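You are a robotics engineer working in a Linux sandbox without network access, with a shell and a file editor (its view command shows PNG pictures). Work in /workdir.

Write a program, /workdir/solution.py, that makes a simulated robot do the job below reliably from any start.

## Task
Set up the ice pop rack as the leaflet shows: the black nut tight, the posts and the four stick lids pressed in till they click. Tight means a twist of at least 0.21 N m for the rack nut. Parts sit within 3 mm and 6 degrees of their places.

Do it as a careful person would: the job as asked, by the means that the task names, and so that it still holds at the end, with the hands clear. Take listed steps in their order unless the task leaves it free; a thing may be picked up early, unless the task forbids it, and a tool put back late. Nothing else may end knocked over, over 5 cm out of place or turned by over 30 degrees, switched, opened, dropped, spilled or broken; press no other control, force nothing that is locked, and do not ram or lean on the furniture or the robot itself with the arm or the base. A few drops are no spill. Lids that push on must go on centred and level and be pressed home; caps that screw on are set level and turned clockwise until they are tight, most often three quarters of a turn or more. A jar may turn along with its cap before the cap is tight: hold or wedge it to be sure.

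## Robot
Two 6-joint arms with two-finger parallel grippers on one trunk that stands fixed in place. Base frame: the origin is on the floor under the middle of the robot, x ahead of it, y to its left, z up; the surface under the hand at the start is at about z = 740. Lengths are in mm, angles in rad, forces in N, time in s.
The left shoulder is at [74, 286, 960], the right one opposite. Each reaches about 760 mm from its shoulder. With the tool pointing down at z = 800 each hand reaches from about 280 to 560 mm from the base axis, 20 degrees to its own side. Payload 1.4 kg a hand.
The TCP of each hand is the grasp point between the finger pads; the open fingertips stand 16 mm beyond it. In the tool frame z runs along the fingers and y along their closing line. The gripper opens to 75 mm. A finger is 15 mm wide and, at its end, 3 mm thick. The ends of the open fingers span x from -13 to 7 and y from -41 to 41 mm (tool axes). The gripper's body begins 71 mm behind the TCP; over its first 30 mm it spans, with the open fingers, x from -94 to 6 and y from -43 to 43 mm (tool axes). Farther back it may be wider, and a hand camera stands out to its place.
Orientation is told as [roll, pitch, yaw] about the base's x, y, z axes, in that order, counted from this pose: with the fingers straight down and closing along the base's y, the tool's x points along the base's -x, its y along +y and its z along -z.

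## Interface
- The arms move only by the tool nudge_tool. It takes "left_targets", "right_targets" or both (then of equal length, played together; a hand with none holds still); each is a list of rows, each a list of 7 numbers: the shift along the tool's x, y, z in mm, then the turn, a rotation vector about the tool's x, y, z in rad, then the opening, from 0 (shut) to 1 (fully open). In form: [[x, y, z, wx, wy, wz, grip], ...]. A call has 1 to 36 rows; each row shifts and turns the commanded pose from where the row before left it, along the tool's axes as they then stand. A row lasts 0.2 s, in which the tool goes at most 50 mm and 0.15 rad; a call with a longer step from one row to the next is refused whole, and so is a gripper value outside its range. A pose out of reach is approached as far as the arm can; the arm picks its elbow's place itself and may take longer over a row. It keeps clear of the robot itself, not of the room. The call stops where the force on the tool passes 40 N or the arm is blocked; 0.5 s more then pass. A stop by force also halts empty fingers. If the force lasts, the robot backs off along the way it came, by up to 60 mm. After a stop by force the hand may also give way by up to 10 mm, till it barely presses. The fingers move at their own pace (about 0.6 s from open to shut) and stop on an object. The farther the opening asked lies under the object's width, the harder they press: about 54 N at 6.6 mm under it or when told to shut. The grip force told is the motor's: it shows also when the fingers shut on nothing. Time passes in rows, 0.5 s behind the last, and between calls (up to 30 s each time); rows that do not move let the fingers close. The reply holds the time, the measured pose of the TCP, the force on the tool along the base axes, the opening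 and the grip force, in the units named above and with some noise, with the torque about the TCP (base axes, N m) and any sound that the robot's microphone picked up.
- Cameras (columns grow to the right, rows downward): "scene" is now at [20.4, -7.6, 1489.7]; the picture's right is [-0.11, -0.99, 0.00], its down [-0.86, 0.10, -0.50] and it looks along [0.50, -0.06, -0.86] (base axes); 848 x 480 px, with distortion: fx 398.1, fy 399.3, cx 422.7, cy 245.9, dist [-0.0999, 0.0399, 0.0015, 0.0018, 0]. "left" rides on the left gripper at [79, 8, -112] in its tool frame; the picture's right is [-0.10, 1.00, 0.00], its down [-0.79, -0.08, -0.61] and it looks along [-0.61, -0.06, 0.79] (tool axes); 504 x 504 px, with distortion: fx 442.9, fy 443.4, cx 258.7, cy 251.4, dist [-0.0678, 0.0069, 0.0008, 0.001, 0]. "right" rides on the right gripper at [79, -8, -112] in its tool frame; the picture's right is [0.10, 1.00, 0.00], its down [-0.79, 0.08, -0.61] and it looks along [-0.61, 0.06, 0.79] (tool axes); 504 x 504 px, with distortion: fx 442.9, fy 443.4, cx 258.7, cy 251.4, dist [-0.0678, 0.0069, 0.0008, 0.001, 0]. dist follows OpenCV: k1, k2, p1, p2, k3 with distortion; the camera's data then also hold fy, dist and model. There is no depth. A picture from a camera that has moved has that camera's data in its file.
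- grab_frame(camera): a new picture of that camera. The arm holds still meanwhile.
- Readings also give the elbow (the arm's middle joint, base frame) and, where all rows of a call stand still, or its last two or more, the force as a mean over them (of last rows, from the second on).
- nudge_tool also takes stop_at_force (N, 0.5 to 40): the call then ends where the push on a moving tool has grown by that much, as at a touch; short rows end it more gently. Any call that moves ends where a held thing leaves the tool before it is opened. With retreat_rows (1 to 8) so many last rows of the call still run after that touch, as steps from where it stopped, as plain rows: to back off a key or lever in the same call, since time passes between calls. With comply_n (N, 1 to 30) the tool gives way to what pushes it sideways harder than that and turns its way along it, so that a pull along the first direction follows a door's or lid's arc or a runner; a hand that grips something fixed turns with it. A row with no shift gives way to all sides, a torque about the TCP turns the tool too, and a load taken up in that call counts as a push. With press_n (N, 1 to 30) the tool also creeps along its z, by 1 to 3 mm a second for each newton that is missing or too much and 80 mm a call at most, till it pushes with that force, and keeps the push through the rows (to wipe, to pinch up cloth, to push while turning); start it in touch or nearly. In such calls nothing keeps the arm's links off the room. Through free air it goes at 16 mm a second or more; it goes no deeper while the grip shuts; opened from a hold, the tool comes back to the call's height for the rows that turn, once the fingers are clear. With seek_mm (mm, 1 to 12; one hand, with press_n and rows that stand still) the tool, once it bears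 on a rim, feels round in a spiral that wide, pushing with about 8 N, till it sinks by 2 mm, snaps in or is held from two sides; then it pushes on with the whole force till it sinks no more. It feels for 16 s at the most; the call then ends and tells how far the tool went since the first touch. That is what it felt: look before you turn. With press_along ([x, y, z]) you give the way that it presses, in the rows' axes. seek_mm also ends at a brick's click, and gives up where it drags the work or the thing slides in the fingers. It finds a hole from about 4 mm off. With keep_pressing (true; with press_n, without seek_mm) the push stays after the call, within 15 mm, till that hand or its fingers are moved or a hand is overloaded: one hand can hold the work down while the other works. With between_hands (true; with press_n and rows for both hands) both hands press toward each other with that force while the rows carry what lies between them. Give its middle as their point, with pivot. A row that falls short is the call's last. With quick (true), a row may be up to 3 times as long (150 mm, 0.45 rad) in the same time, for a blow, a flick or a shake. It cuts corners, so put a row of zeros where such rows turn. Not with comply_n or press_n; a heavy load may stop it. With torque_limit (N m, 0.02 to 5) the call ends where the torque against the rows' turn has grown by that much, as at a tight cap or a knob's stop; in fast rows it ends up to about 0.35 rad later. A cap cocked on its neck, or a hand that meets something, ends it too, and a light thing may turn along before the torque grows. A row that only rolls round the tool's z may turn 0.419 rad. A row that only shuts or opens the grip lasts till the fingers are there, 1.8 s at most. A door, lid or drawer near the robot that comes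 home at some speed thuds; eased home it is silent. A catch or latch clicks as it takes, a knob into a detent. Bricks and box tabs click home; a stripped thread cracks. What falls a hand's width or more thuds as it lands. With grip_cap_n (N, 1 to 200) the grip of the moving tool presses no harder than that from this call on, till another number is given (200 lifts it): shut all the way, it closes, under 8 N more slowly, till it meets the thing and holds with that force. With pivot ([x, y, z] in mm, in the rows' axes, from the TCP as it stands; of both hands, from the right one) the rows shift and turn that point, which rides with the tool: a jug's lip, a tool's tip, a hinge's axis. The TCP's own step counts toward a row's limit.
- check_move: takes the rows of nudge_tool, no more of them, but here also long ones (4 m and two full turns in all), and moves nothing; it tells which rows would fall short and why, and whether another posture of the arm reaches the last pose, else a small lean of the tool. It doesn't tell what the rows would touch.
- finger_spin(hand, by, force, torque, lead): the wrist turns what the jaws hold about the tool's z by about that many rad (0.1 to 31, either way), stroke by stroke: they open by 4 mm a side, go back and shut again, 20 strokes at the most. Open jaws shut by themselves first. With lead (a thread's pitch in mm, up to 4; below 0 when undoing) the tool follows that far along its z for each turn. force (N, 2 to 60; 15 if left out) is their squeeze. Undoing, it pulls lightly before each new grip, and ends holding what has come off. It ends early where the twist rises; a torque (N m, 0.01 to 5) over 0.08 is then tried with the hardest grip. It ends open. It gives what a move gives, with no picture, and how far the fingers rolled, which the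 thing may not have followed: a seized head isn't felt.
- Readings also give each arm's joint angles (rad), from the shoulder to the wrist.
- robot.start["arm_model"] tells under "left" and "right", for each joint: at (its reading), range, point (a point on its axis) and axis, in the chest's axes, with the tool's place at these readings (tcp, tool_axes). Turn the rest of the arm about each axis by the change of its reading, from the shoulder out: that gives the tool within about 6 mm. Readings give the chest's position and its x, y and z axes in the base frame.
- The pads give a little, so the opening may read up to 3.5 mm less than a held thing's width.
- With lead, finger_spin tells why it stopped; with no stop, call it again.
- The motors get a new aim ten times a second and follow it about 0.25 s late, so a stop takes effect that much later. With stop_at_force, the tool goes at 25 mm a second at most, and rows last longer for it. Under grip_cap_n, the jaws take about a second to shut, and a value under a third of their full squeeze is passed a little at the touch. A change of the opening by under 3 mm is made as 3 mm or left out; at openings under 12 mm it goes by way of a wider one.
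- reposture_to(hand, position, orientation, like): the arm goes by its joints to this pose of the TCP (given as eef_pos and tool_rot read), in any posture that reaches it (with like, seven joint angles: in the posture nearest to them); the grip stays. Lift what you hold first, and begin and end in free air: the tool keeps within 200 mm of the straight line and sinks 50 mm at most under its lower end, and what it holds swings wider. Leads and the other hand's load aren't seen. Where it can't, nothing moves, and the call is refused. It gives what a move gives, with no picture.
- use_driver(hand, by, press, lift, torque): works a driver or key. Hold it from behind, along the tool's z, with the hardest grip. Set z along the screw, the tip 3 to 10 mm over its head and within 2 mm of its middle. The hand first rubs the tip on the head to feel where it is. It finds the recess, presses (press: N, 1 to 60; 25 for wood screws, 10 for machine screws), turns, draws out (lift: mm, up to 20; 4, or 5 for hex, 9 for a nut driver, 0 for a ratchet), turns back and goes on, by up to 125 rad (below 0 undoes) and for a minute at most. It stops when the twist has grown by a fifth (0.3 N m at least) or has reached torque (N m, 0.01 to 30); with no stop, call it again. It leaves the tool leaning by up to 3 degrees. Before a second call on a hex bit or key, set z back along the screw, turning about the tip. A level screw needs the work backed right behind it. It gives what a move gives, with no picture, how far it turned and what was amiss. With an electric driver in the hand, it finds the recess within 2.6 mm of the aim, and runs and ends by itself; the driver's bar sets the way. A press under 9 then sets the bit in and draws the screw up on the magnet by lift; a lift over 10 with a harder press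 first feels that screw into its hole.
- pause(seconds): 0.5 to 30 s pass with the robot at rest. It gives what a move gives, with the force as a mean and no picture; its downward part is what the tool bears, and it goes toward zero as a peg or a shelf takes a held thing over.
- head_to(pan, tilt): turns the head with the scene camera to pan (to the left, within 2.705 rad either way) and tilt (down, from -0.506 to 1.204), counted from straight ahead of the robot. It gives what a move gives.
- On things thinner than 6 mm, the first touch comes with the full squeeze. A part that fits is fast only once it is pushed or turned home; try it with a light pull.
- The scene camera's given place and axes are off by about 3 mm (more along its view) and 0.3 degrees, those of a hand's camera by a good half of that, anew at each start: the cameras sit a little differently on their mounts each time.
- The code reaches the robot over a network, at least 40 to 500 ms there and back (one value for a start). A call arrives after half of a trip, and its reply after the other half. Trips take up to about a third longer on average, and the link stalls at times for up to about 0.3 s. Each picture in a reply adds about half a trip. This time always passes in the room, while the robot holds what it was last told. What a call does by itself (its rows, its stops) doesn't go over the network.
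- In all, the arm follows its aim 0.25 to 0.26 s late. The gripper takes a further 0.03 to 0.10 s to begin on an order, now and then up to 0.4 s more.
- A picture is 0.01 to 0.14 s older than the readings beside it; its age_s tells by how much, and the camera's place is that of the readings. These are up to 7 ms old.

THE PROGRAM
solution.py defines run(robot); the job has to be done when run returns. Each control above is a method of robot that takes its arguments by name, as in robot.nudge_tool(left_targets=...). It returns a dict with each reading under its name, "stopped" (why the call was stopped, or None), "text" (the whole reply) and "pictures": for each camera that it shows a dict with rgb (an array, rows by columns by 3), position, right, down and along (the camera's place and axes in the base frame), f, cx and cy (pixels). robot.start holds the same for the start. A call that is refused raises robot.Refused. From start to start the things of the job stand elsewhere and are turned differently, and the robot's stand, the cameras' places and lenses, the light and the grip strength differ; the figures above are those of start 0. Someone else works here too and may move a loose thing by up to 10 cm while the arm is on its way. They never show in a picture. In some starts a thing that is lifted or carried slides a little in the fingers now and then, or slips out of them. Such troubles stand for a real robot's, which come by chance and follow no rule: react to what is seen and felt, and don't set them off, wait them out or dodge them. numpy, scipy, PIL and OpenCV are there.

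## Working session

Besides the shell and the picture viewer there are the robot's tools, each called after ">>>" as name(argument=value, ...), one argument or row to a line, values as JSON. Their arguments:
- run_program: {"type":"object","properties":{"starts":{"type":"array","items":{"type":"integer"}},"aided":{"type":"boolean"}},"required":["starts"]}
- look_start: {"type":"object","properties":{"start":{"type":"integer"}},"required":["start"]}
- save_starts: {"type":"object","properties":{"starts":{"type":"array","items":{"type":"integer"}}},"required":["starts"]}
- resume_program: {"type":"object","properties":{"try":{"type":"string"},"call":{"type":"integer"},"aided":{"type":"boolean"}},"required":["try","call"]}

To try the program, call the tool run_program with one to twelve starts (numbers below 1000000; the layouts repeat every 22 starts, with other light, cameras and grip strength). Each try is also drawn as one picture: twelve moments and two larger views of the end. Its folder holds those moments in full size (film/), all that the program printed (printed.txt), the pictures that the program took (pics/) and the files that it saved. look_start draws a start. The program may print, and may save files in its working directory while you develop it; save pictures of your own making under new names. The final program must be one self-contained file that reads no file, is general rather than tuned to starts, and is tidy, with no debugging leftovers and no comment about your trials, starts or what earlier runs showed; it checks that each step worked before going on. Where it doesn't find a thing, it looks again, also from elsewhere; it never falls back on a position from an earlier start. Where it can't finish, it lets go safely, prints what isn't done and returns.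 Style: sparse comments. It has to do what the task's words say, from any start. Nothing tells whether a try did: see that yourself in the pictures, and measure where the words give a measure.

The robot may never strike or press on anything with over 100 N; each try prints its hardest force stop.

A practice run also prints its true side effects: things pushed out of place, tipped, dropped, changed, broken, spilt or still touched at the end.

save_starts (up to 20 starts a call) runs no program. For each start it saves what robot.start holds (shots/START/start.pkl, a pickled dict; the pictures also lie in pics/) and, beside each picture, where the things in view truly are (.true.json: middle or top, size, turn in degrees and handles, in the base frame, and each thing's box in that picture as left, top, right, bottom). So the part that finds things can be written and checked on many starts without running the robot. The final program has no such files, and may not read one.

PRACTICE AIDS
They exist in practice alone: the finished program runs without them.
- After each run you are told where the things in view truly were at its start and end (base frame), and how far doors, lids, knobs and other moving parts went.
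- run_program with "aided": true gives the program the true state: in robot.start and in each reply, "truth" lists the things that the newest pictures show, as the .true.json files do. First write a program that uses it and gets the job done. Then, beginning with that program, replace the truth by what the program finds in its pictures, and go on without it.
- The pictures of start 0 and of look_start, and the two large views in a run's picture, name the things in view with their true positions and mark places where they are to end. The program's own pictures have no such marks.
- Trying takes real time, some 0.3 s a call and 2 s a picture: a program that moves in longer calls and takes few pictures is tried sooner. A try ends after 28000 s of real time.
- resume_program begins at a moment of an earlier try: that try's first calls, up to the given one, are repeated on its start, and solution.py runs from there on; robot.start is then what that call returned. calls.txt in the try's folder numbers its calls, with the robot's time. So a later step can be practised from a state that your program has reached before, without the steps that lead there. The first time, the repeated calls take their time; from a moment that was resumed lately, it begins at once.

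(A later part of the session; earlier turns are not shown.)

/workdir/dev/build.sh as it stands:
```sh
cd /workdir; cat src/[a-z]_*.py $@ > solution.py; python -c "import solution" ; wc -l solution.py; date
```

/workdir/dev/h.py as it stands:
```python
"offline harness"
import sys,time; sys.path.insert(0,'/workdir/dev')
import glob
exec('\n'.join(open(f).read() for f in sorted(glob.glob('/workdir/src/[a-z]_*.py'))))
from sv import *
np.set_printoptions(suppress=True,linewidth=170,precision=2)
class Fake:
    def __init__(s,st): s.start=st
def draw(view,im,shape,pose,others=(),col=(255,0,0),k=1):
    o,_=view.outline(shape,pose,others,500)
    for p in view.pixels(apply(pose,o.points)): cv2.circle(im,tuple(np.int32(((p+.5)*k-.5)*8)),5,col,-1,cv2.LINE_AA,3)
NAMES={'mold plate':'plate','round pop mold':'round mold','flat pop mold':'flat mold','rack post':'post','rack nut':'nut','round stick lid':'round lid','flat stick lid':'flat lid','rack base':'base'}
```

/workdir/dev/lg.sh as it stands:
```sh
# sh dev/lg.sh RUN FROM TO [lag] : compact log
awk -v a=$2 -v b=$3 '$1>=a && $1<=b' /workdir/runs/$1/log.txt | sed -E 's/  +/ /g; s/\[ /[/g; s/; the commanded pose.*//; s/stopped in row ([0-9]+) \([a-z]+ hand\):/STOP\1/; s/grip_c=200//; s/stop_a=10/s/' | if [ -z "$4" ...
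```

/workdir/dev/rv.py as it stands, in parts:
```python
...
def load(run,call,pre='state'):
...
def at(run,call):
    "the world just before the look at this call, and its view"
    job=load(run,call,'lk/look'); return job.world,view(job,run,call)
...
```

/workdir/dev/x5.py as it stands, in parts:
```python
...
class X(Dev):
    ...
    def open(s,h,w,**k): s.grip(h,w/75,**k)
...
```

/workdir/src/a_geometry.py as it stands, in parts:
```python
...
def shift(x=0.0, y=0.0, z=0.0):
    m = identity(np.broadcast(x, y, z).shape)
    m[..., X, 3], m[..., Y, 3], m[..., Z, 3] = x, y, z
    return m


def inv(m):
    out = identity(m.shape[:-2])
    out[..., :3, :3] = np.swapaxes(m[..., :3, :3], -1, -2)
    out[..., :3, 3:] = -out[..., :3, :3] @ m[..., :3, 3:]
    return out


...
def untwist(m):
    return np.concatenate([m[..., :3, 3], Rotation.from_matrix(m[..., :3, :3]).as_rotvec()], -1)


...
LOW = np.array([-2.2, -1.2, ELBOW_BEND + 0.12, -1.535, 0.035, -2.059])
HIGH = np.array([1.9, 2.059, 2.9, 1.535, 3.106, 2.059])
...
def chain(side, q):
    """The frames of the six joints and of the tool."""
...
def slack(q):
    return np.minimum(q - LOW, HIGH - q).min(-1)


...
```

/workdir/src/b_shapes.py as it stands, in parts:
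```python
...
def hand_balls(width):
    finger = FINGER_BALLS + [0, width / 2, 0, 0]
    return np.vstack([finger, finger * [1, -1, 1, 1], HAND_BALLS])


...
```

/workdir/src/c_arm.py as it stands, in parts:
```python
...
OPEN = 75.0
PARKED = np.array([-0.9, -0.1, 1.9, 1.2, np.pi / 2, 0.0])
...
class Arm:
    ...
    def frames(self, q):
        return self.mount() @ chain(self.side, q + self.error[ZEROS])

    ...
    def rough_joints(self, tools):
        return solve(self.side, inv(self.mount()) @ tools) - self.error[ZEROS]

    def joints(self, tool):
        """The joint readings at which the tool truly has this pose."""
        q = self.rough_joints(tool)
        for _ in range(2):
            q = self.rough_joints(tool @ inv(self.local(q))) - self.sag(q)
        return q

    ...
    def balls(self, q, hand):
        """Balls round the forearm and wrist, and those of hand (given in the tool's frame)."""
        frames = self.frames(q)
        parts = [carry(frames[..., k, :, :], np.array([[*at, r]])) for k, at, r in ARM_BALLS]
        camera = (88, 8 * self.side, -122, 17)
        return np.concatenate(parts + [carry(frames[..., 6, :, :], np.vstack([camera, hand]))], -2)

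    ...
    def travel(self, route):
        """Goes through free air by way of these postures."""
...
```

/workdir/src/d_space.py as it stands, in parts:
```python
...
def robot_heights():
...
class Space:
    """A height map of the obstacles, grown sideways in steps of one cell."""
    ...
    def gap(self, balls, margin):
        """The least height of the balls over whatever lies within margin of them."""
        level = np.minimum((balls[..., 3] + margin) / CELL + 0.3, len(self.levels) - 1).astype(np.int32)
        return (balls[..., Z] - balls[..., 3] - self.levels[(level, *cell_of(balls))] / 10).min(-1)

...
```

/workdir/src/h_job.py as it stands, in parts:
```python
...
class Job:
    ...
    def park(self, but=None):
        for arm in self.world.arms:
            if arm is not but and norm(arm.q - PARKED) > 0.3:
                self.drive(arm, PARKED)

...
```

View /workdir/runs/023_start85/film.png

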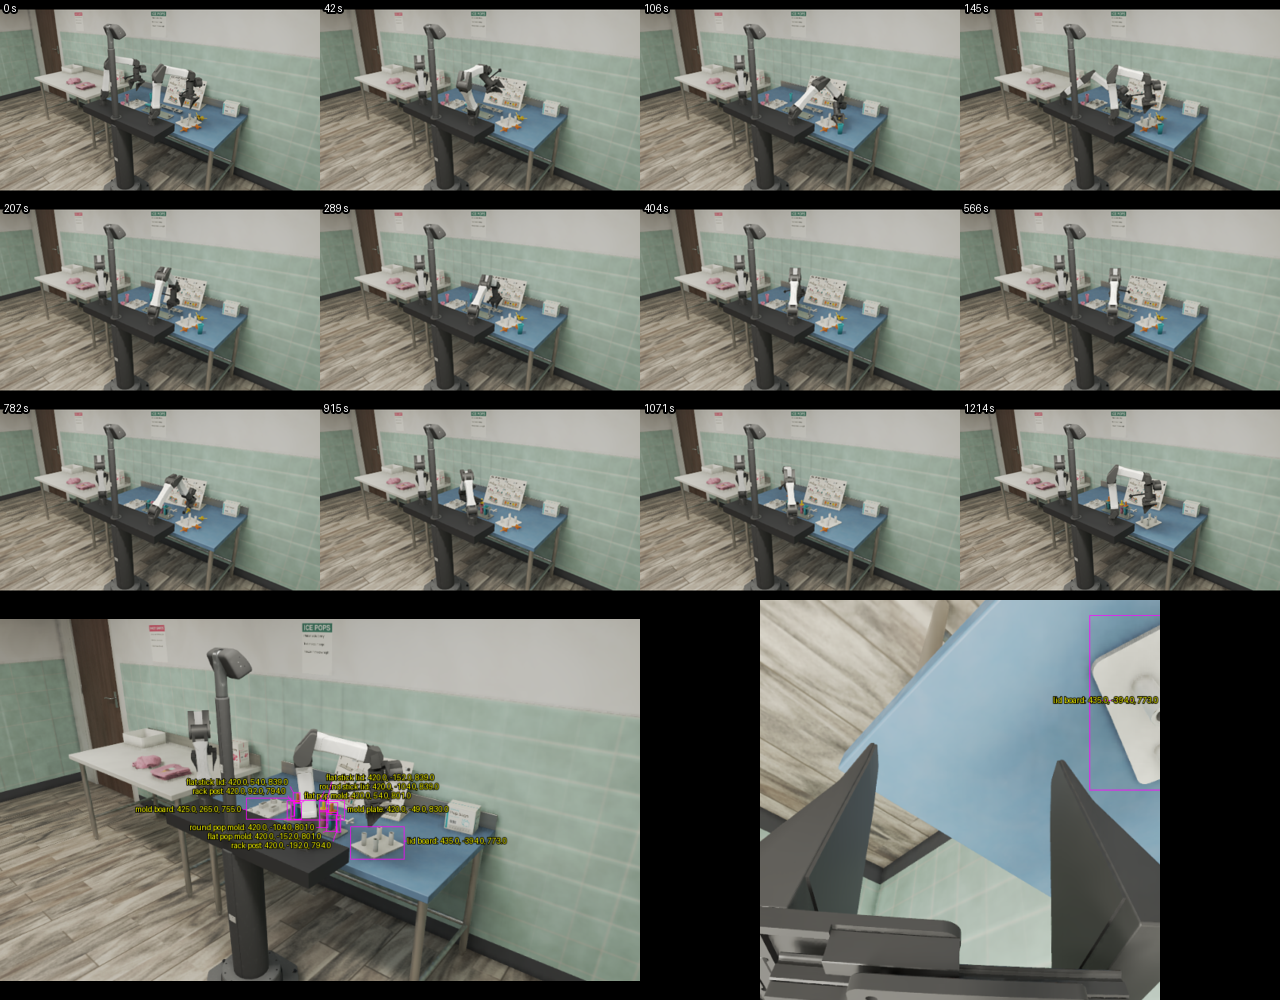

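```bash
cd /workdir; W=210 sh dev/lg.sh 023_start76 356 378 lag; echo; W=210 sh dev/lg.sh 023_start77 372 382 lag
```

```text
356 687.6 - r 9 at [356.7 101.6 880.1] lag [2.3 -2.1 0.5] [0.2 -0.3 -0.2] F [0.5 0.4 0.8] Tz -0.02 w 12.4 held [367.8 104.4 855.7] s 
357 687.6 look 1.0s base 0.79 d1.1; round lid 0.68 d0.1;
358 690.0 - r 3 at [356.2 103.8 871.5] lag [2.5 -2.9 -0.1] [-0. -0.3 -0.1] F [-1.2 -1.7 1.4] Tz 0.02 w 12.4 held [367.5 106.7 847.2] 
359 690.9 - r 1 at [356.4 102.1 870.9] lag [2.5 -2.2 0.3] [0.1 -0.2 0.1] F [0.4 0.9 -1.3] Tz 0.00 w 12.4 held [367.7 104.9 846.5] 
360 692.3 - r 4 at [356.5 102.1 863.6] lag [2.3 -1.5 -1. ] [0.2 -0.2 -0.1] F [-1.2 0.2 0.8] Tz -0.02 w 12.4 held [367.8 104.9 839.3] s 
361 693.2 - r 1 at [356.5 102. 863.9] lag [2.4 -2.1 0.1] [0.1 -0.2 0. ] F [-0.4 0.5 0.3] Tz 0.04 w 12.4 held [367.9 104.9 839.6] 
362 694.0 - r 1 at [355.5 102. 863.7] lag [3.4 -2.1 0.3] [0.1 -0.3 -0.3] F [0.2 -0.1 -0.2] Tz -0.01 w 22.3 held [366.8 104.9 839.4]  
363 696.1 - r 6 at [299. 88.6 863.2] lag [1.3 -4.6 2.3] [0.3 -0.1 -0.1] F [0.5 0.2 -0.3] Tz 0.03 w 22.3 
363 696.1 J.pick round lid[367.7 105.6 838. ] l0 left w14 pitch10 skew0 cost0.0
364 698.2 - r 29 at [298.4 88.5 864.9] lag [0. 0. 0.] [0. 0. 0.] F [0.2 0.2 -1.3] Tz -0.02 w 74.7 
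364 698.2 !! SETBACK the right arm does not get through
365 699.1 - r 6 at [298.4 88.5 864.9] lag [0. 0. 0.] [0. 0. 0.] F [-0.6 -0.1 -0.8] Tz 0.00 w 74.7 
365 699.1 J.install round lid
365 699.1 J.pick round lid[367.7 105.6 838. ] l0 left w14 pitch10 skew0 cost0.0
367 700.9 !! SETBACK a move was refused: row 1 steps farther than a row can; nothing moved
368 701.9 - r 6 at [298.4 88.5 864.9] lag [0. 0. 0.] [0. 0. 0.] F [0.6 0.4 -0.2] Tz 0.00 w 74.7 
368 701.9 J.install round lid
368 701.9 J.pick round lid[367.7 105.6 838. ] l0 left w14 pitch10 skew0 cost0.0
368 701.9 !! SETBACK the right arm finds no free way
369 703.8 - r 6 at [298.4 88.5 864.9] lag [0. 0. 0.] [0. 0. 0.] F [-0.2 0.6 -1.2] Tz -0.01 w 74.7 
369 703.8 J.survey
369 703.8 J.scan (462, 3) 12
369 703.8 !! SETBACK the right arm finds no free way
370 705.0 - r 6 at [298.4 88.4 864.9] lag [0. 0. 0.] [0. 0. 0.] F [0.2 1. -1. ] Tz 0.01 w 74.7 
370 705.0 J.install round lid
370 705.0 J.pick round lid[367.7 105.6 838. ] l0 left w14 pitch10 skew0 cost0.3
371 713.1 - r 32 at [215.2 -481.9 979.1] lag [-3.8 1.6 2.7] [-0.2 -0.5 -0.4] F [1.3 -0.8 0.7] Tz 0.00 w 74.7 
372 718.5 - l 24 at [371.3 116.9 930.2] lag [-0.4 0.7 1.6] [0.2 -0. -0.7] F [1.1 -0.1 0.1] Tz 0.03 w 74.7 
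373 718.5 look 0.4s base 0.80 d0.6; lid board 0.88 d1.3; round lid 0.83 d1.0;
374 720.3 - l 1 at [371.1 116.9 930.2] lag [-0.2 0.9 1.6] [0.1 0. -0.7] F [0.4 -0.2 0.1] Tz 0.02 w 27.9  
375 721.6 - l 3 at [371.1 117.9 930.7] lag [0.6 1.4 2.5] [0.1 0.2 -0.4] F [1.3 -0.6 0.9] Tz 0.00 w 27.9 
376 723.4 - l 6 at [371.8 111.8 893.6] lag [-1.2 0.3 1.2] [0.3 0.4 -0.1] F [0.3 0.2 1.4] Tz 0.02 w 27.9 
377 724.3 - l 1 at [369.1 111.2 892.1] lag [-0.5 -0. 1.4] [0.3 0.2 -0.2] F [-0.3 0.1 0.3] Tz 0.01 w 27.9 
378 726.1 - l 6 at [368.4 106.9 872.9] lag [-0.1 0.2 1.1] [0.3 0.1 -0.4] F [-0.4 -0.7 0. ] Tz 0.00 w 27.9 s 

372 762.7 - r 6 at [298.7 -361.4 806.1] lag [-0.9 2.3 -1.1] [0.4 -0.1 -0.3] F [0.1 0.1 0.7] Tz -0.01 w 20.0 
373 763.7 - r 1 at [297.4 -361.1 803.1] lag [-0.9 2.5 0.1] [0.2 -0.1 -0.1] F [0.3 -0.3 0.8] Tz 0.01 w 20.0 
374 765.7 - r 6 at [302.9 -362.3 785.7] lag [-1.6 3.2 -0.8] [0. -0.2 -0.1] F [-1.1 -0.2 0.7] Tz 0.01 w 20.0 s 
375 766.9 - r 1 at [303.3 -361.7 785.5] lag [-2. 2.6 -0.6] [0.2 0.2 -0.2] F [-1. 0.5 -0.3] Tz 0.01 w 4.8  
376 768.4 - r 4 at [303.7 -360.8 810.6] lag [-1.4 1.6 0. ] [0.1 -0. -0.1] F [1.1 -0.1 -1.5] Tz -0.01 w 4.8 held [325.5 -363. 795.9] 
377 768.4 look 0.4s lid board 0.79 d0.5; flat lid 0.87 d0.4; flat lid 0.79 d0.8;
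377 768.4 J.put round lid[325.4 -362.7 795.8] l106 right w6 pitch120 skew0 cost12.5 table[340.1 -560.6 763.3] l110 False
377 768.4 !! SETBACK the right arm finds no free way
378 772.0 - r 8 at [304.1 -359.5 900.1] lag [-1.4 1.5 0.3] [0.1 -0. -0.2] F [0.5 0.3 -0.6] Tz 0.03 w 4.8 held [325.9 -361.6 885.3] 
379 772.0 look 0.4s lid board 0.84 d0.3; flat lid 0.84 d0.5;
379 772.0 J.put round lid[326.2 -361.6 885.4] l106 right w6 pitch120 skew0 cost12.5 table[520. -470.8 763.3] l110 False
380 776.7 - r 15 at [521.1 -493.7 802.7] lag [-1.1 1.9 -2.5] [0.4 0.2 0. ] F [-3.7 1.6 0.3] Tz 0.02 w 4.8 held [521.2 -472.8 786.6] 
380 776.7 J.lower right table[520. -470.8 763.3] l110
381 776.7 look 0.4s flat lid 0.81 d1.2;
382 779.0 - r 4 at [519.2 -492.2 786. ] lag [-1. 2.3 -0.7] [0.5 -0.1 0.2] F [3. -1.3 -0.4] Tz 0.02 w 4.8 held [519.1 -471.1 770.1] 
```

```bash
cd /workdir; cat src/d_space.py; cat src/a_geometry.py | sed -n 95,174p
```

```text
# ---------------------------------------------------------------- free space

CELL = 2.5
CORNER = np.array([-120.0, -880.0])
GRID = (440, 704)
CELLS = np.stack(np.meshgrid(*[np.arange(n) * CELL + c for n, c in zip(GRID, CORNER)], indexing="ij"), -1)
GROWTH = [cv2.getStructuringElement(shape, (3, 3)) for shape in (cv2.MORPH_RECT, cv2.MORPH_CROSS)]


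def cell_of(points):
    index = ((points[..., :2] - CORNER) / CELL + 0.5).astype(np.int32)
    return np.clip(index[..., 0], 0, GRID[0] - 1), np.clip(index[..., 1], 0, GRID[1] - 1)


def robot_heights():
    x, y = CELLS[..., X], CELLS[..., Y]
    heights = np.full(GRID, TABLE, np.float32)
    heights[(x < 164) & (np.abs(y) < 460)] = 858
    heights[np.hypot(x - 60, np.abs(y) - 300) < 55] = 1010
    heights[np.hypot(x + 30, y) < 70] = 1600
    return heights


def blind_heights():
    """What to keep clear of before anything has been seen."""
    return np.maximum(robot_heights(), np.float32(np.where(CELLS[..., X] > 600, 1030, 880 * (CELLS[..., X] > 170))))


def stamp(heights, shape, pose):
    """Raises the height map to the top of a shape."""
    pieces = apply(pose, shape.slices.reshape(-1, 3)).reshape(shape.slices.shape)
    layer = np.zeros(GRID, np.float32)
    for piece in pieces[np.argsort(pieces[..., Z].max(1))]:
        hull = cv2.convexHull(np.int32((piece[:, 1::-1] - CORNER[::-1]) / CELL * 16))
        cv2.fillConvexPoly(layer, hull, float(piece[:, Z].max()), shift=4)
    return np.maximum(heights, layer)


class Space:
    """A height map of the obstacles, grown sideways in steps of one cell."""

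    def __init__(self, heights):
        levels = [np.int16(np.round(heights * 10))]
        for k in range(26):
            levels.append(cv2.dilate(levels[-1], GROWTH[k % 2]))
        self.levels = np.array(levels)

    def gap(self, balls, margin):
        """The least height of the balls over whatever lies within margin of them."""
        level = np.minimum((balls[..., 3] + margin) / CELL + 0.3, len(self.levels) - 1).astype(np.int32)
        return (balls[..., Z] - balls[..., 3] - self.levels[(level, *cell_of(balls))] / 10).min(-1)

    def floor(self, points):
        """The height of the table, or of the board on it, under points."""
        return np.minimum(self.levels[0][cell_of(points)] / 10, TABLE + BOARD)

    def in_sight(self, points, eyes):
        rise = np.array([12.0, 25, 40, 60, 80, 105, 130])[:, None]
        rays = (eyes - points)[..., None, :]
        steps = points[..., None, :] + rays * rise / np.maximum(rays[..., Z:], 150)
        return (steps[..., Z] * 10 > self.levels[0][cell_of(steps)]).all(-1)

    def route(self, arm, goal, hand, rng):
        """Postures that lead the arm to goal, clear of the obstacles; None if there are none."""
        ends = np.array([arm.q, goal])
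        nodes = list(ends)
        for q in ends:
            tool = arm.frames(q)[6]
            inward = unit((shoulder(arm.side) - tool[:3, 3]) * [1, 1, 0])
            high = np.array([q[0], 0.1, 1.45, 0.9, np.pi / 2, q[5]])
            nodes += [q + share * (high - q) for share in (0.25, 0.5, 1)]
            nodes += [arm.rough_joints(shift(*inward * pull + [0, 0, up]) @ tool)
                      for up, pull in ((35, 0), (80, 0), (80, 50), (140, 30))]
        for margin, extra in ((14, 0), (14, 14), (7, 14)):
            nodes += [ends[rng.integers(2)] + rng.normal(0, 0.3, 6) for _ in range(extra)]
            usable = [q for q in nodes[2:] if slack(q) > 0.05 and self.gap(arm.balls(q, hand), margin) > margin]
            route = self.cheapest(arm, nodes[:2] + usable, hand, margin)
            if route:
                return route
        return None

    def cheapest(self, arm, nodes, hand, margin):
        ends = arm.balls(np.array(nodes[:2]), hand)
        tight = np.minimum(self.gap(ends[:, :, None], 0), 0) - 0.5

        def free(a, b):
            balls = arm.balls(between(a, b, 0.025), hand)
            moved_by = norm(balls[:, None, :, :3] - ends[..., :3], axis=-1)
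            needed = np.minimum((0.25 * moved_by - 2).min(1), margin)
            least = (0.25 * moved_by - 2 + tight).min(1)
            return (self.gap(balls[:, :, None], np.maximum(needed, 0)[..., None]) > np.minimum(least, margin)).all()

        def cost(a, b):
            return norm((nodes[a] - nodes[b]) * [1.5, 1.2, 1, 0.8, 0.8, 0.6]) + 0.15

        queue, settled = [(0.0, 0.0, (0,))], set()
        while queue:
            _, spent, path = heapq.heappop(queue)
            at = path[-1]
            if at in settled or (len(path) > 1 and not free(nodes[path[-2]], nodes[at])):
                continue
            if at == 1:
                return [nodes[k] for k in path[1:]]
            settled.add(at)
            for k in set(range(len(nodes))) - settled:
                total = spent + cost(at, k)
                heapq.heappush(queue, (total + (cost(k, 1) if k != 1 else 0), total, path + (k,)))
        return None


def lean(m):
    return np.arccos(np.clip(m[..., Z, Z], -1, 1))


def lattice(*axes):
    return [a.ravel() for a in np.meshgrid(*axes, indexing="ij")]


# ---------------------------------------------------------------- arm kinematics

UPPER_ARM, FOREARM, ELBOW_BEND, WRIST_DROP = 264.0, np.hypot(245, 60), np.arctan2(60, 245), 74.0
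WRIST = np.array([-44.0, 0.0, -166.3])
JOINT_AXES = (Z, Y, Y, Y, X, Z)
LOW = np.array([-2.2, -1.2, ELBOW_BEND + 0.12, -1.535, 0.035, -2.059])
HIGH = np.array([1.9, 2.059, 2.9, 1.535, 3.106, 2.059])


def shoulder(side):
    return np.array([60.0, 300.0 * side, 960.0])


def chain(side, q):
    """The frames of the six joints and of the tool."""
    q = np.moveaxis(q, -1, 0)
    links = (
        spin(Z, -side * q[0]),
        shift(x=20) @ spin(Y, q[1]),
        shift(z=UPPER_ARM) @ spin(Y, q[2] - np.pi / 2),
        shift(245, 0, 60) @ spin(Y, q[3] - np.pi / 2),
        shift(z=-WRIST_DROP) @ spin(X, side * (q[4] - np.pi / 2)),
        spin(Z, side * q[5]),
        DOWN @ shift(*-WRIST),
    )
    frames = [shift(*shoulder(side))]
    for link in links:
        frames.append(frames[-1] @ link)
    return np.stack(frames[1:], -3)


def joint_lines(side, frames):
    signs = (-side, 1, 1, 1, side, side)
    axes = np.stack([signs[j] * frames[..., j, :3, a] for j, a in enumerate(JOINT_AXES)], -2)
    return frames[..., :6, :3, 3], axes


def solve(side, pose):
    """Joint angles for tool poses; for a pose out of reach the elbow is straight, which is under its range."""
    w = apply(pose, WRIST) - shoulder(side)
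    azimuth = np.arctan2(w[..., Y], w[..., X])
    m = spin(Z, -azimuth) @ pose @ DOWN
    pitch = np.arctan2(m[..., 0, 2], m[..., 2, 2])
    roll = np.arcsin(np.clip(-m[..., 1, 2], -1, 1))
    yaw = np.arctan2(m[..., 1, 0], m[..., 1, 1])
    x = np.hypot(w[..., X], w[..., Y]) - 20 + WRIST_DROP * np.sin(pitch)
    z = w[..., Z] + WRIST_DROP * np.cos(pitch)
    cosine = (x * x + z * z - UPPER_ARM**2 - FOREARM**2) / (2 * UPPER_ARM * FOREARM)
    elbow = np.arccos(np.clip(cosine, -1, 1))
    q2 = np.arctan2(x, z) - np.arctan2(FOREARM * np.sin(elbow), UPPER_ARM + FOREARM * np.cos(elbow))
    q3 = elbow + ELBOW_BEND
    q4 = (pitch - q2 - q3) % (2 * np.pi) - np.pi
    return np.stack([-side * azimuth, q2, q3, q4, np.pi / 2 + side * roll, side * yaw], -1)


def slack(q):
    return np.minimum(q - LOW, HIGH - q).min(-1)


def gravity_torques(side, q):
    """What the links' weight puts on the joints, in N m."""
    frames = chain(side, q)
    p, axes = joint_lines(side, frames)
    hand = apply(frames[..., 6, :, :], np.array([-35.0, 0, -100]))
    centres = [(p[..., j, :] + p[..., j + 1, :]) / 2 for j in (1, 2, 3)] + [p[..., 4, :], hand]
    torques = np.zeros(np.shape(q))
    for j, (centre, mass) in enumerate(zip(centres, (1.2, 1.0, 0.45, 0.4, 0.8)), 2):
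        moment = np.cross(centre[..., None, :] - p, [0, 0, -0.00981 * mass])
        torques[..., :j] += (moment * axes).sum(-1)[..., :j]
    return torques
```

```bash
cd /workdir; grep -a -E "^ ?(363|364|365|366|367|368|369|370|371) " runs/023_start76/log.txt | cut -c1-400; grep -a -E "^ *(363|364|365|366|367|368|369|370|371)\b" runs/023_start76/calls.txt | cut -c1-700; cat dev/tail.py
```

```text
363 696.1      - r 6 at [299.   88.6 863.2] lag [ 1.3 -4.6  2.3] [ 0.3 -0.1 -0.1] F [ 0.5  0.2 -0.3] Tz 0.03 w 22.3  
363 696.1    J.pick round lid[367.7 105.6 838. ] l0 left w14 pitch10 skew0 cost0.0
364 698.2      - r 29 at [298.4  88.5 864.9] lag [0. 0. 0.] [0. 0. 0.] F [ 0.2  0.2 -1.3] Tz -0.02 w 74.7  
364 698.2      !! SETBACK the right arm does not get through
365 699.1  - r 6 at [298.4  88.5 864.9] lag [0. 0. 0.] [0. 0. 0.] F [-0.6 -0.1 -0.8] Tz 0.00 w 74.7  
365 699.1  J.install round lid
365 699.1    J.pick round lid[367.7 105.6 838. ] l0 left w14 pitch10 skew0 cost0.0
367 700.9      !! SETBACK a move was refused: row 1 steps farther than a row can; nothing moved
368 701.9  - r 6 at [298.4  88.5 864.9] lag [0. 0. 0.] [0. 0. 0.] F [ 0.6  0.4 -0.2] Tz 0.00 w 74.7  
368 701.9  J.install round lid
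368 701.9    J.pick round lid[367.7 105.6 838. ] l0 left w14 pitch10 skew0 cost0.0
368 701.9      !! SETBACK the right arm finds no free way
369 703.8  - r 6 at [298.4  88.5 864.9] lag [0. 0. 0.] [0. 0. 0.] F [-0.2  0.6 -1.2] Tz -0.01 w 74.7  
369 703.8  J.survey
369 703.8    J.scan (462, 3) 12
369 703.8      !! SETBACK the right arm finds no free way
370 705.0  - r 6 at [298.4  88.4 864.9] lag [0. 0. 0.] [0. 0. 0.] F [ 0.2  1.  -1. ] Tz 0.01 w 74.7  
370 705.0  J.install round lid
370 705.0    J.pick round lid[367.7 105.6 838. ] l0 left w14 pitch10 skew0 cost0.3
371 713.1      - r 32 at [ 215.2 -481.9  979.1] lag [-3.8  1.6  2.7] [-0.2 -0.5 -0.4] F [ 1.3 -0.8  0.7] Tz 0.00 w 74.7  
363 696.1 s nudge_tool
364 698.2 s nudge_tool
365 699.1 s nudge_tool
366 700.9 s nudge_tool
367 701.9 s nudge_tool
368 703.8 s nudge_tool
369 705.0 s nudge_tool
370 713.1 s nudge_tool
371 718.5 s nudge_tool


# ================= development only =================
import os, pickle, time, traceback
np.set_printoptions(suppress=True, linewidth=200, precision=1)
_S = dict(calls=0, t=0.0, looks=0, depth=0)
_F = open("log.txt", "w", buffering=1)
def L(*a): print("%3d %5.1f" % (_S["calls"], _S["t"]), "  " * _S["depth"], *a, file=_F)
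def _name(a):
    if isinstance(a, Thing): return "%s%s l%.0f" % (a.kind, a.middle(), np.degrees(lean(a.place())))
    if isinstance(a, Arm): return a.name
    if isinstance(a, Plan): return "%s %s w%.0f pitch%.0f skew%d cost%.1f" % (_name(a.thing), a.arm.name, a.width, np.degrees(np.arccos(-a.grasp[2, 2])), a.skew, a.cost)
    if isinstance(a, Berth): return "%s%s l%.0f" % (a.host.kind if a.host else "table", a.pose[:3, 3], np.degrees(lean(a.pose)))
    if isinstance(a, np.ndarray): return str(a.shape)
    return str(a)[:40]
def _wrap(cls, name):
    f = getattr(cls, name)
    def g(self, *a, **k):
        L("%s.%s" % (cls.__name__[0], name), *map(_name, a)); _S["depth"] += 1
        try: return f(self, *a, **k)
        except Setback as e:
            if not hasattr(e, "told"): e.told = 1; L("!! SETBACK", e)
            raise
        finally: _S["depth"] -= 1
    setattr(cls, name, g)
for _n in "survey scan pick put lower press set_down let_go screw tighten install make_room check".split(): _wrap(Job, _n)
_wrap(World, "lose")
class _Robot:
    def __init__(s, r): s.r, s.start, s.Refused = r, r.start, r.Refused
    def __getattr__(s, n):
        def call(**k):
            _S["calls"] += 1; r = getattr(s.r, n)(**k); _S["t"] = r.get("time", _S["t"]); _S["reply"] = r
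            if "truth" in r: _S["truth"] = r["truth"]
            return r
        return call
_play = Arm.play
def play(self, poses, **o):
    self.heard, old = "", self.heard; ok = _play(self, poses, **o)
    t = self.tool(); d = untwist(self.command @ inv(self.pose))[3:]
    L("-", self.name[0], len(poses), "at", t[:3, 3], "lag", self.command[:3, 3] - self.pose[:3, 3], np.degrees(d), "F", self.force, "Tz %.2f w %.1f" % (self.torque[2], self.width),
      *(["held", self.held.place()[:3, 3]] if self.held else []), *(["%s=%s" % (k[:6], v) for k, v in o.items()]), self.heard, self.stopped[:150])
    self.heard = old + self.heard
    return ok
Arm.play = play
_look, _regain = World.look, World.regain
def regain(self, view, thing, old):
    p = thing.middle(); r = _regain(self, view, thing, old)
    if r: L("  regained", thing.kind, thing.middle() - p, "was %.2f" % old.score)
    else: _S["bad"].append("%s %.2f/%.2f" % (thing.kind, old.score, old.share))
    return r
def look(self, arm):
    t0 = time.process_time(); _S["bad"] = []; before = {t: inv(arm.tool()) @ t.place() for t in self.things}
    os.makedirs("lk", exist_ok=True)
    pickle.dump(dict(arms=[{k: getattr(a, k) for k in _ARM + ["grasp", "taken"] if k != "lens"} for a in self.arms], cov=np.float32(self.covariance), seated=self.seated, lost=self.lost,
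                     things=[(t.kind, t.pose, t.slot, t.holder and t.holder.name) for t in self.things]), open("lk/look_%04d.pkl" % (_S["calls"] + 1), "wb"))
    v = _look(self, arm); _S["looks"] += 1; im = np.array(_S["reply"]["pictures"][arm.name]["rgb"])[:400].copy()
    for t in self.things:
        if t.holder in (None, arm):
            o, _ = v.outline(t.shape, t.place(), self.in_front(v, t.shape, t.place(), t), 150)
            for p in v.pixels(apply(t.place(), o.points)): cv2.circle(im, tuple(np.int32(p * 8)), 5, (255, 0, 0) if t in v.used else (0, 0, 255), -1, cv2.LINE_AA, 3)
    os.makedirs("ov", exist_ok=True); cv2.putText(im, str(_S["calls"]), (5, 392), 0, 0.8, (255, 255, 0), 2)
    cv2.imwrite("ov/%04d.jpg" % _S["calls"], im[..., ::-1], [cv2.IMWRITE_JPEG_QUALITY, 88])
    L("look %.1fs" % (time.process_time() - t0), *["%s %.2f d%.1f;" % (t.kind, s, norm(apply(before[t], t.shape.middle) - apply(inv(arm.tool()), t.middle()))) for t, s in v.used.items()], *(["BAD", *_S["bad"]] if _S["bad"] else []))
    return v
World.look, World.regain = look, regain
_track, _identify = World.track, World.identify
def track(self, view, thing):
    old = thing.pose
    try: _track(self, view, thing)
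    finally:
        d = untwist(shift(*-PAD) @ thing.pose @ inv(old) @ shift(*PAD))
        if norm(d[:3]) > 2.5 or norm(d[3:]) > 0.05: L("  tracked", d[:3], np.degrees(d[3:]))
def identify(self, kind, *a):
    r = _identify(self, kind, *a)
    if r and self.scenery.min() < 741 and _S["calls"] > 30: L("  identified", _name(self.things[-1]), self.things[-1].pose[:3, 2] * 100)
    return r
World.track, World.identify = track, identify
_ARM = "error anchor command lead free_lead opening lens lens_mount lens_offsets held_width".split()
def _save(job):
    w = job.world
    pickle.dump(dict(arms=[{k: getattr(a, k) for k in _ARM} for a in w.arms], cov=w.covariance, scenery=np.float16(w.scenery - 740), seated=w.seated, lost=w.lost,
                     things=[(t.kind, t.pose, t.slot) for t in w.things]), open("state_%04d.pkl" % _S["calls"], "wb"))
    L("STATE", [(k, x) for k, x in w.seated][-1:], "cpu %.0f" % time.process_time())
def _load(robot, path):
    st = pickle.load(open(path, "rb")); robot.start = {**robot.start, "pictures": {n: a["lens"] for n, a in zip(("left", "right"), st["arms"])}}
    job = Job(robot); w = job.world
    for a, d in zip(w.arms, st["arms"]): a.__dict__.update(d)
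    w.covariance, w.scenery, w.seated, w.lost = st["cov"], np.float32(st["scenery"]) + 740, st["seated"], st["lost"]
    w.things = [Thing(k, p, s) for k, p, s in st["things"]]; w.rack.shape = rack_shape(w.seated)
    return job
_install, _survey = Job.install, Job.survey
def install(self, kind):
    _install(self, kind); _save(self)
def survey(self):
    _survey(self)
    for t in self.world.things: L("found", _name(t))
    _save(self)
Job.install, Job.survey = install, survey
_run = run
def run(robot):
    robot = _Robot(robot)
    try:
        if RESUME:
            _S["calls"] = int(RESUME[-8:-4]); job = _load(robot, RESUME)
            try: resumed(job)
            except Setback as e: print("Not done", e)
            job.persist(job.park)
        else: _run(robot)
    except Exception:
        L(traceback.format_exc()); print(traceback.format_exc()[-200:])
    L("END cpu %.0f looks %d rss %d" % (time.process_time(), _S["looks"], __import__("resource").getrusage(0).ru_maxrss / 1024))
def resumed(job):
    job.persist(job.make_room) if not job.world.seated else 0
    for kind in SEATS:
        for _ in job.world.open_seats(kind): job.persist(job.install, kind)
RESUME = None
```

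```bash
cd /workdir; ls runs/023_start76 | tr '\n' ' '; W=210 sh dev/lg.sh 023_start76 340 357 lag; cd dev; cat > q2.py <<'EOF'
from rv import *
np.set_printoptions(suppress=True, linewidth=200, precision=3)
w, v = at("023_start76", 357)
arm = w.arms[1]
print(arm.q, slack(arm.q))
tool = arm.tool()
goal = shift(356.5 - tool[0,3], 102 - tool[1,3], 863.7 - tool[2,3]) @ tool
for d in range(0, 70, 10):
    q = arm.joints(goal @ shift(z=-d)); print(d, (goal @ shift(z=-d))[:3,3], q, slack(q))
print(LOW, HIGH)
st = pickle.load(open('/workdir/shots/10/start.pkl','rb'))
for j in st['arm_model']['right']['joints'] if 'joints' in st['arm_model']['right'] else [st['arm_model']['right']]: print(j)
EOF
python q2.py
```

```text
calls.txt film film.png lk log.txt ov pics printed.txt solution.py state_0026.pkl state_0052.pkl state_0077.pkl state_0100.pkl state_0201.pkl state_0221.pkl state_0245.pkl state_0267.pkl state_0286.pkl state_0339.pkl state_0397.pkl state_0469.pkl state_0573.pkl 340 661.5 - r 21 at [227.3 -224.9 820.4] lag [1. -2.2 -0.2] [0.2 -0.2 -0.5] F [0.3 0.7 0. ] Tz -0.01 w 74.7 
341 661.5 look 0.2s round lid 0.82 d1.3;
342 663.1 - r 1 at [226.6 -224.2 820.4] lag [0.8 -2.3 0. ] [0. -0.4 -0.2] F [-0.3 0.9 -0.3] Tz 0.02 w 27.9  
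343 663.9 - r 1 at [228.5 -227.4 820.7] lag [0.7 -2.2 -0.5] [-0.2 -0.4 -0.2] F [-0.9 1.4 0.1] Tz -0.04 w 27.9 
344 665.9 - r 6 at [214.7 -215.7 783.4] lag [2.6 -2.2 -0. ] [-0.2 -0.4 -0.4] F [0.8 0.3 -1.3] Tz 0.06 w 27.9 
345 666.7 - r 1 at [216.9 -216.4 783.3] lag [2.1 -1.7 0.4] [-0.1 -0.4 -0.3] F [-0.6 0.2 0.4] Tz -0.01 w 27.9 
346 668.6 - r 6 at [211.9 -210.6 766.4] lag [0.7 -1.2 -0.5] [0. -0.5 -0.3] F [-0.5 0.5 -0.2] Tz 0.00 w 27.9 s 
347 669.6 - r 1 at [211. -209.9 766.5] lag [1.5 -1.9 -0.6] [0. -0.1 -0.5] F [-0.4 -0.5 0. ] Tz 0.00 w 12.4  
348 671.1 - r 4 at [212.9 -209.6 791.1] lag [0.1 -1.9 0.9] [-0. -0.2 -0.1] F [-0.5 0.3 -0.9] Tz -0.03 w 12.4 held [205.1 -184.6 788.4] 
349 671.1 look 0.6s round lid 0.83 d0.8;
349 671.1 J.put round lid[205.1 -184.7 788. ] l108 right w14 pitch90 skew0 cost5.4 base[368.3 105.6 839.9] l0 False
350 679.5 - r 34 at [353.3 104.6 935. ] lag [3.9 -2. 0.4] [0.1 -0.3 -0.2] F [0.3 0.4 -0.2] Tz -0.02 w 12.4 held [364.2 107.5 910.3] 
350 679.5 J.lower right base[368.3 105.6 839.9] l0
351 679.5 look 0.7s round lid 0.85 d0.3;
352 681.8 - r 4 at [358.3 103.1 921.1] lag [2.3 -2.5 1. ] [-0.2 -0.4 -0.3] F [0.8 -0.4 0.7] Tz -0.03 w 12.4 held [369.4 106.1 896.7] 
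353 682.6 - r 1 at [357.5 103.2 920.9] lag [2. -3. 2.4] [0.1 -0.5 -0.5] F [-0.3 0.6 -0.6] Tz 0.01 w 12.4 held [368.5 106. 896.4] 
354 683.5 - r 1 at [357.4 102.9 922.7] lag [1.8 -3.2 2. ] [-0. -0.4 -0.3] F [0.4 1.1 -0.3] Tz 0.04 w 12.4 held [368.5 105.8 898.4] 
355 685.1 - r 5 at [357.8 101.6 914.4] lag [1.2 -2.1 0. ] [0.2 -0.3 -0.1] F [0.4 -0.7 0.4] Tz 0.03 w 12.4 held [368.9 104.3 890. ] s 
356 687.6 - r 9 at [356.7 101.6 880.1] lag [2.3 -2.1 0.5] [0.2 -0.3 -0.2] F [0.5 0.4 0.8] Tz -0.02 w 12.4 held [367.8 104.4 855.7] s 
357 687.6 look 1.0s base 0.79 d1.1; round lid 0.68 d0.1;
[ 1.219  0.702  2.18  -1.262  2.568  0.085] 0.2726793236307292
0 [356.5 102.  863.7] [ 1.221  0.764  2.169 -1.312  2.57   0.085] 0.22252771092463952
10 [346.841  99.431 864.015] [ 1.243  0.752  2.196 -1.324  2.591  0.089] 0.2106890811721278
20 [337.181  96.862 864.329] [ 1.265  0.74   2.222 -1.335  2.613  0.092] 0.19985122154174295
30 [327.522  94.293 864.644] [ 1.288  0.729  2.246 -1.345  2.636  0.096] 0.19009503116377924
40 [317.863  91.724 864.959] [ 1.311  0.718  2.27  -1.353  2.659  0.1  ] 0.1815185707865392
50 [308.204  89.155 865.274] [ 1.335  0.707  2.293 -1.361  2.683  0.105] 0.17424101870926267
60 [298.544  86.586 865.588] [ 1.36   0.697  2.314 -1.367  2.708  0.111] 0.1684081025886981
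[-2.2   -1.2    0.36  -1.535  0.035 -2.059] [1.9   2.059 2.9   1.535 3.106 2.059]
{'at': [-0.23108, 0.11973, 0.0, 1.79699, 1.22574, 1.57987, -0.22829], 'range': [[-2.58309, 3.01942], [-1.53589, 2.05949], [0.0, 0.0], [0.03491, 3.05433], [-1.53589, 1.53589], [0.03491, 3.10669], [-2.05949, 2.05949]], 'point': [[60.0, -300.0, -40.9], [79.5, -304.6, 0.0], [79.5, -304.6, 0.0], [110.2, -311.8, 262.1], [354.3, -369.2, 235.5], [392.7, -378.3, 161.4], [354.2, -369.5, 126.2]], 'axis': [[0.0, 0.0, 1.0], [0.229, 0.9734, 0.0], [0.0, 0.0, 0.0], [0.229, 0.9734, 0.0], [0.229, 0.9734, 0.0], [-0.9734, 0.229, 0.0008], [-0.0029, -0.0086, -1.0]], 'slides': [False, False, False, False, False, False, False], 'tcp': [309.8, -370.5, -4.7], 'tool_axes': [[-1.0, 0.0028, 0.0029], [0.0027, 1.0, -0.0086], [-0.0029, -0.0086, -1.0]]}
```

```bash
cd /workdir; cat > dev/x9.py <<'EOF'


import pickle
np.set_printoptions(suppress=True, linewidth=200, precision=3)
def run(robot):
    job = Job(robot); w = job.world
    job.park()
    arm = w.arms[1]
    def rows(qs):
        poses = chain(arm.side, np.array(qs))[:, 6]
        steps = untwist(inv(np.array([arm.command, *poses[:-1]])) @ poses)
        return [[*s, 1.0] for s in steps.tolist()]
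    q = np.array([1.36, 0.697, 2.314, -1.367, 2.708, 0.111])
    high = np.array([q[0], 0.1, 1.45, 0.9, np.pi / 2, q[5]])
    arm.travel([high])
    rng = np.random.default_rng(1)
    out = []
    r = robot.check_move(right_targets=rows(np.linspace(high, q, 31)[1:])); print("direct", r["text"][:900])
    front = np.array([1.221, 0.764, 2.169, -1.312, 2.57, 0.085]); up = arm.rough_joints(shift(z=90) @ arm.frames(front)[6])
    base = [*np.linspace(high, up, 13)[1:], *np.linspace(up, front, 5)[1:], *np.linspace(front, q, 5)[1:]]
    r = robot.check_move(right_targets=rows(base)); print("base", r["text"][:900])
    for k in range(14):
        d = np.zeros(6); d[k // 2 % 6] = 0.2 * (-1) ** k
        goal = q + d if k < 12 else q + 0.3 * ((high, PARKED)[k - 12] - q)
        r = robot.check_move(right_targets=rows(base + list(np.linspace(q, goal, 9)[1:]))); print(k, goal, r["text"][:500].replace("\n", " | "))
    space = Space(robot_heights())
    for home in (np.array([1.0, 0.1, 1.45, 0.9, np.pi / 2, 0]), np.array([0.0, 0.1, 1.45, 0.9, np.pi / 2, 0])):
        arm.travel([home]); n = 0
        while n < 150:
            g = rng.uniform(LOW + 0.05, HIGH - 0.05); g[0] = home[0] + rng.uniform(-0.8, 0.8)
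            path = np.linspace(home, g, 37)[1:]
            gaps = space.gap(arm.balls(path, hand_balls(OPEN)), 0)
            t = chain(-1, g)[6]
            if gaps.min() < 0 or t[Z, 3] > 1000 or t[X, 3] < 170 or gaps[-1] > 60 or chain(-1, g)[4][X, 3] > 260: continue
            n += 1
            try: text = robot.check_move(right_targets=rows(path))["text"]
            except robot.Refused as e: text = "REFUSED " + str(e)
            out.append((path, text))
    pickle.dump(out, open("probe.pkl", "wb"))
EOF
sh dev/build.sh dev/x9.py
```

```text
2436 solution.py
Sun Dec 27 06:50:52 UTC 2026
```

>>> run_program(
  starts=[76],
)

```text
start 76: the program ran to its end; ended at 96 s after 321 calls; force stops 0; side effects: none; picture: runs/024_start76/film.png
truly, at the start (base frame, mm): mold plate middle [501.0, 44.0, 756.0], turned -92.0 degrees; round pop mold middle [469.0, 404.0, 792.0], turned 36.0 degrees; round pop mold middle [439.0, 546.0, 757.0], turned 137.0 degrees; flat pop mold middle [211.0, 356.0, 784.0], turned -163.0 degrees; flat pop mold middle [455.0, 264.0, 784.0], turned 85.0 degrees; rack post middle [323.0, 476.0, 793.0], turned -100.0 degrees; rack post middle [314.0, 427.0, 793.0], turned -100.0 degrees; rack nut middle [227.0, 201.0, 751.0], turned -89.0 degrees; round stick lid middle [516.0, -178.0, 762.0], turned 124.0 degrees; round stick lid middle [204.0, -187.0, 763.0], turned -140.0 degrees; flat stick lid middle [512.0, -337.0, 758.0], turned 87.0 degrees; flat stick lid middle [361.0, -363.0, 765.0], turned 31.0 degrees; lid board middle [370.0, -308.0, 773.0], turned -87.0 degrees; mold board middle [393.0, 413.0, 755.0], turned -100.0 degrees; rack base middle [370.0, 50.0, 793.0], turned -90.0 degrees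; plate rest middle [501.0, 44.0, 747.0], turned -92.0 degrees
truly, at the end (base frame, mm): mold plate middle [501.0, 44.0, 756.0], turned -92.0 degrees; round pop mold middle [469.0, 404.0, 792.0], turned 36.0 degrees; round pop mold middle [439.0, 546.0, 757.0], turned 137.0 degrees; flat pop mold middle [211.0, 356.0, 784.0], turned -163.0 degrees; flat pop mold middle [455.0, 264.0, 784.0], turned 85.0 degrees; rack post middle [323.0, 476.0, 793.0], turned -100.0 degrees; rack post middle [314.0, 427.0, 793.0], turned -100.0 degrees; rack nut middle [227.0, 201.0, 751.0], turned -89.0 degrees; round stick lid middle [516.0, -178.0, 762.0], turned 124.0 degrees; round stick lid middle [204.0, -187.0, 763.0], turned -140.0 degrees; flat stick lid middle [512.0, -337.0, 758.0], turned 87.0 degrees; flat stick lid middle [361.0, -363.0, 765.0], turned 31.0 degrees; mold board middle [393.0, 413.0, 755.0], turned -100.0 degrees; lid board middle [370.0, -308.0, 773.0], turned -87.0 degrees
 row 20, 25, 26, 27, 28 (row 20: the arm would meet the robot's body; short by 4.0 mm and 0.0 rad; no clear posture reaches the last pose from here; it does with the tool turned by [0.017, 0.035, 0.262] rad about the base axes)
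5 [ 1.36   0.697  2.114 -1.367  2.708  0.111] right hand would fall short: row 20, 21, 22 (row 20: the arm would meet the robot's body; short by 4.0 mm and 0.0 rad; another posture of the arm reaches the last pose)
6 [ 1.36   0.697  2.314 -1.167  2.708  0.111] right hand would fall short: row 20 (row 20: the arm would meet the robot's body; short by 4.0 mm and 0.0 rad; no clear posture reaches the last pose from here; it does with the tool turned by [0.017, 0.035, 0.262] rad about the base axes)
7 [ 1.36   0.697  2.314 -1.567  2.708  0.111] right hand would fall short: row 20, 21, 22, 23, 24, 25, 26, 27, 28 (row 20: the arm would meet the robot's body; short by 4.0 mm and 0.0 rad; no clear posture reaches the last pose from here; it does with the tool turned by [-0.122, 0.489, 0.122] rad about the base axes)
8 [ 1.36   0.697  2.314 -1.367  2.908  0.111] right hand would fall short: row 20 (row 20: the arm would meet the robot's body; short by 4.0 mm and 0.0 rad; no clear posture reaches the last pose from here)
9 [ 1.36   0.697  2.314 -1.367  2.508  0.111] right hand would fall short: row 20, 21, 24, 25, 26 (row 20: the arm would meet the robot's body; short by 4.0 mm and 0.0 rad; no clear posture reaches the last pose from here; it does with the tool turned by [0.017, 0.0, 0.262] rad about the base axes)
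10 [ 1.36   0.697  2.314 -1.367  2.708  0.311] right hand would fall short: row 20 (row 20: the arm would meet the robot's body; short by 4.0 mm and 0.0 rad; no clear posture reaches the last pose from here)
11 [ 1.36   0.697  2.314 -1.367  2.708 -0.089] right hand would fall short: row 20 (row 20: the arm would meet the robot's body; short by 4.0 mm and 0.0 rad; another posture of the arm reaches the last pose)
12 [ 1.36   0.518  2.055 -0.687  2.367  0.111] right hand would fall short: row 20, 21, 22, 23, 24, 25, 26, 27, 28 (row 20: the arm would meet the robot's body; short by 4.0 mm and 0.0 rad; no clear posture reaches the last pose from here; it does with the tool turned by [-0.122, 0.122, -0.192] rad about the base axes)
13 [ 0.682  0.458  2.19  -0.597  2.367  0.078] right hand would fall short: row 20 (row 20: the arm would meet the robot's body; short by 4.0 mm and 0.0 rad; another posture of the arm reaches the last pose)
```

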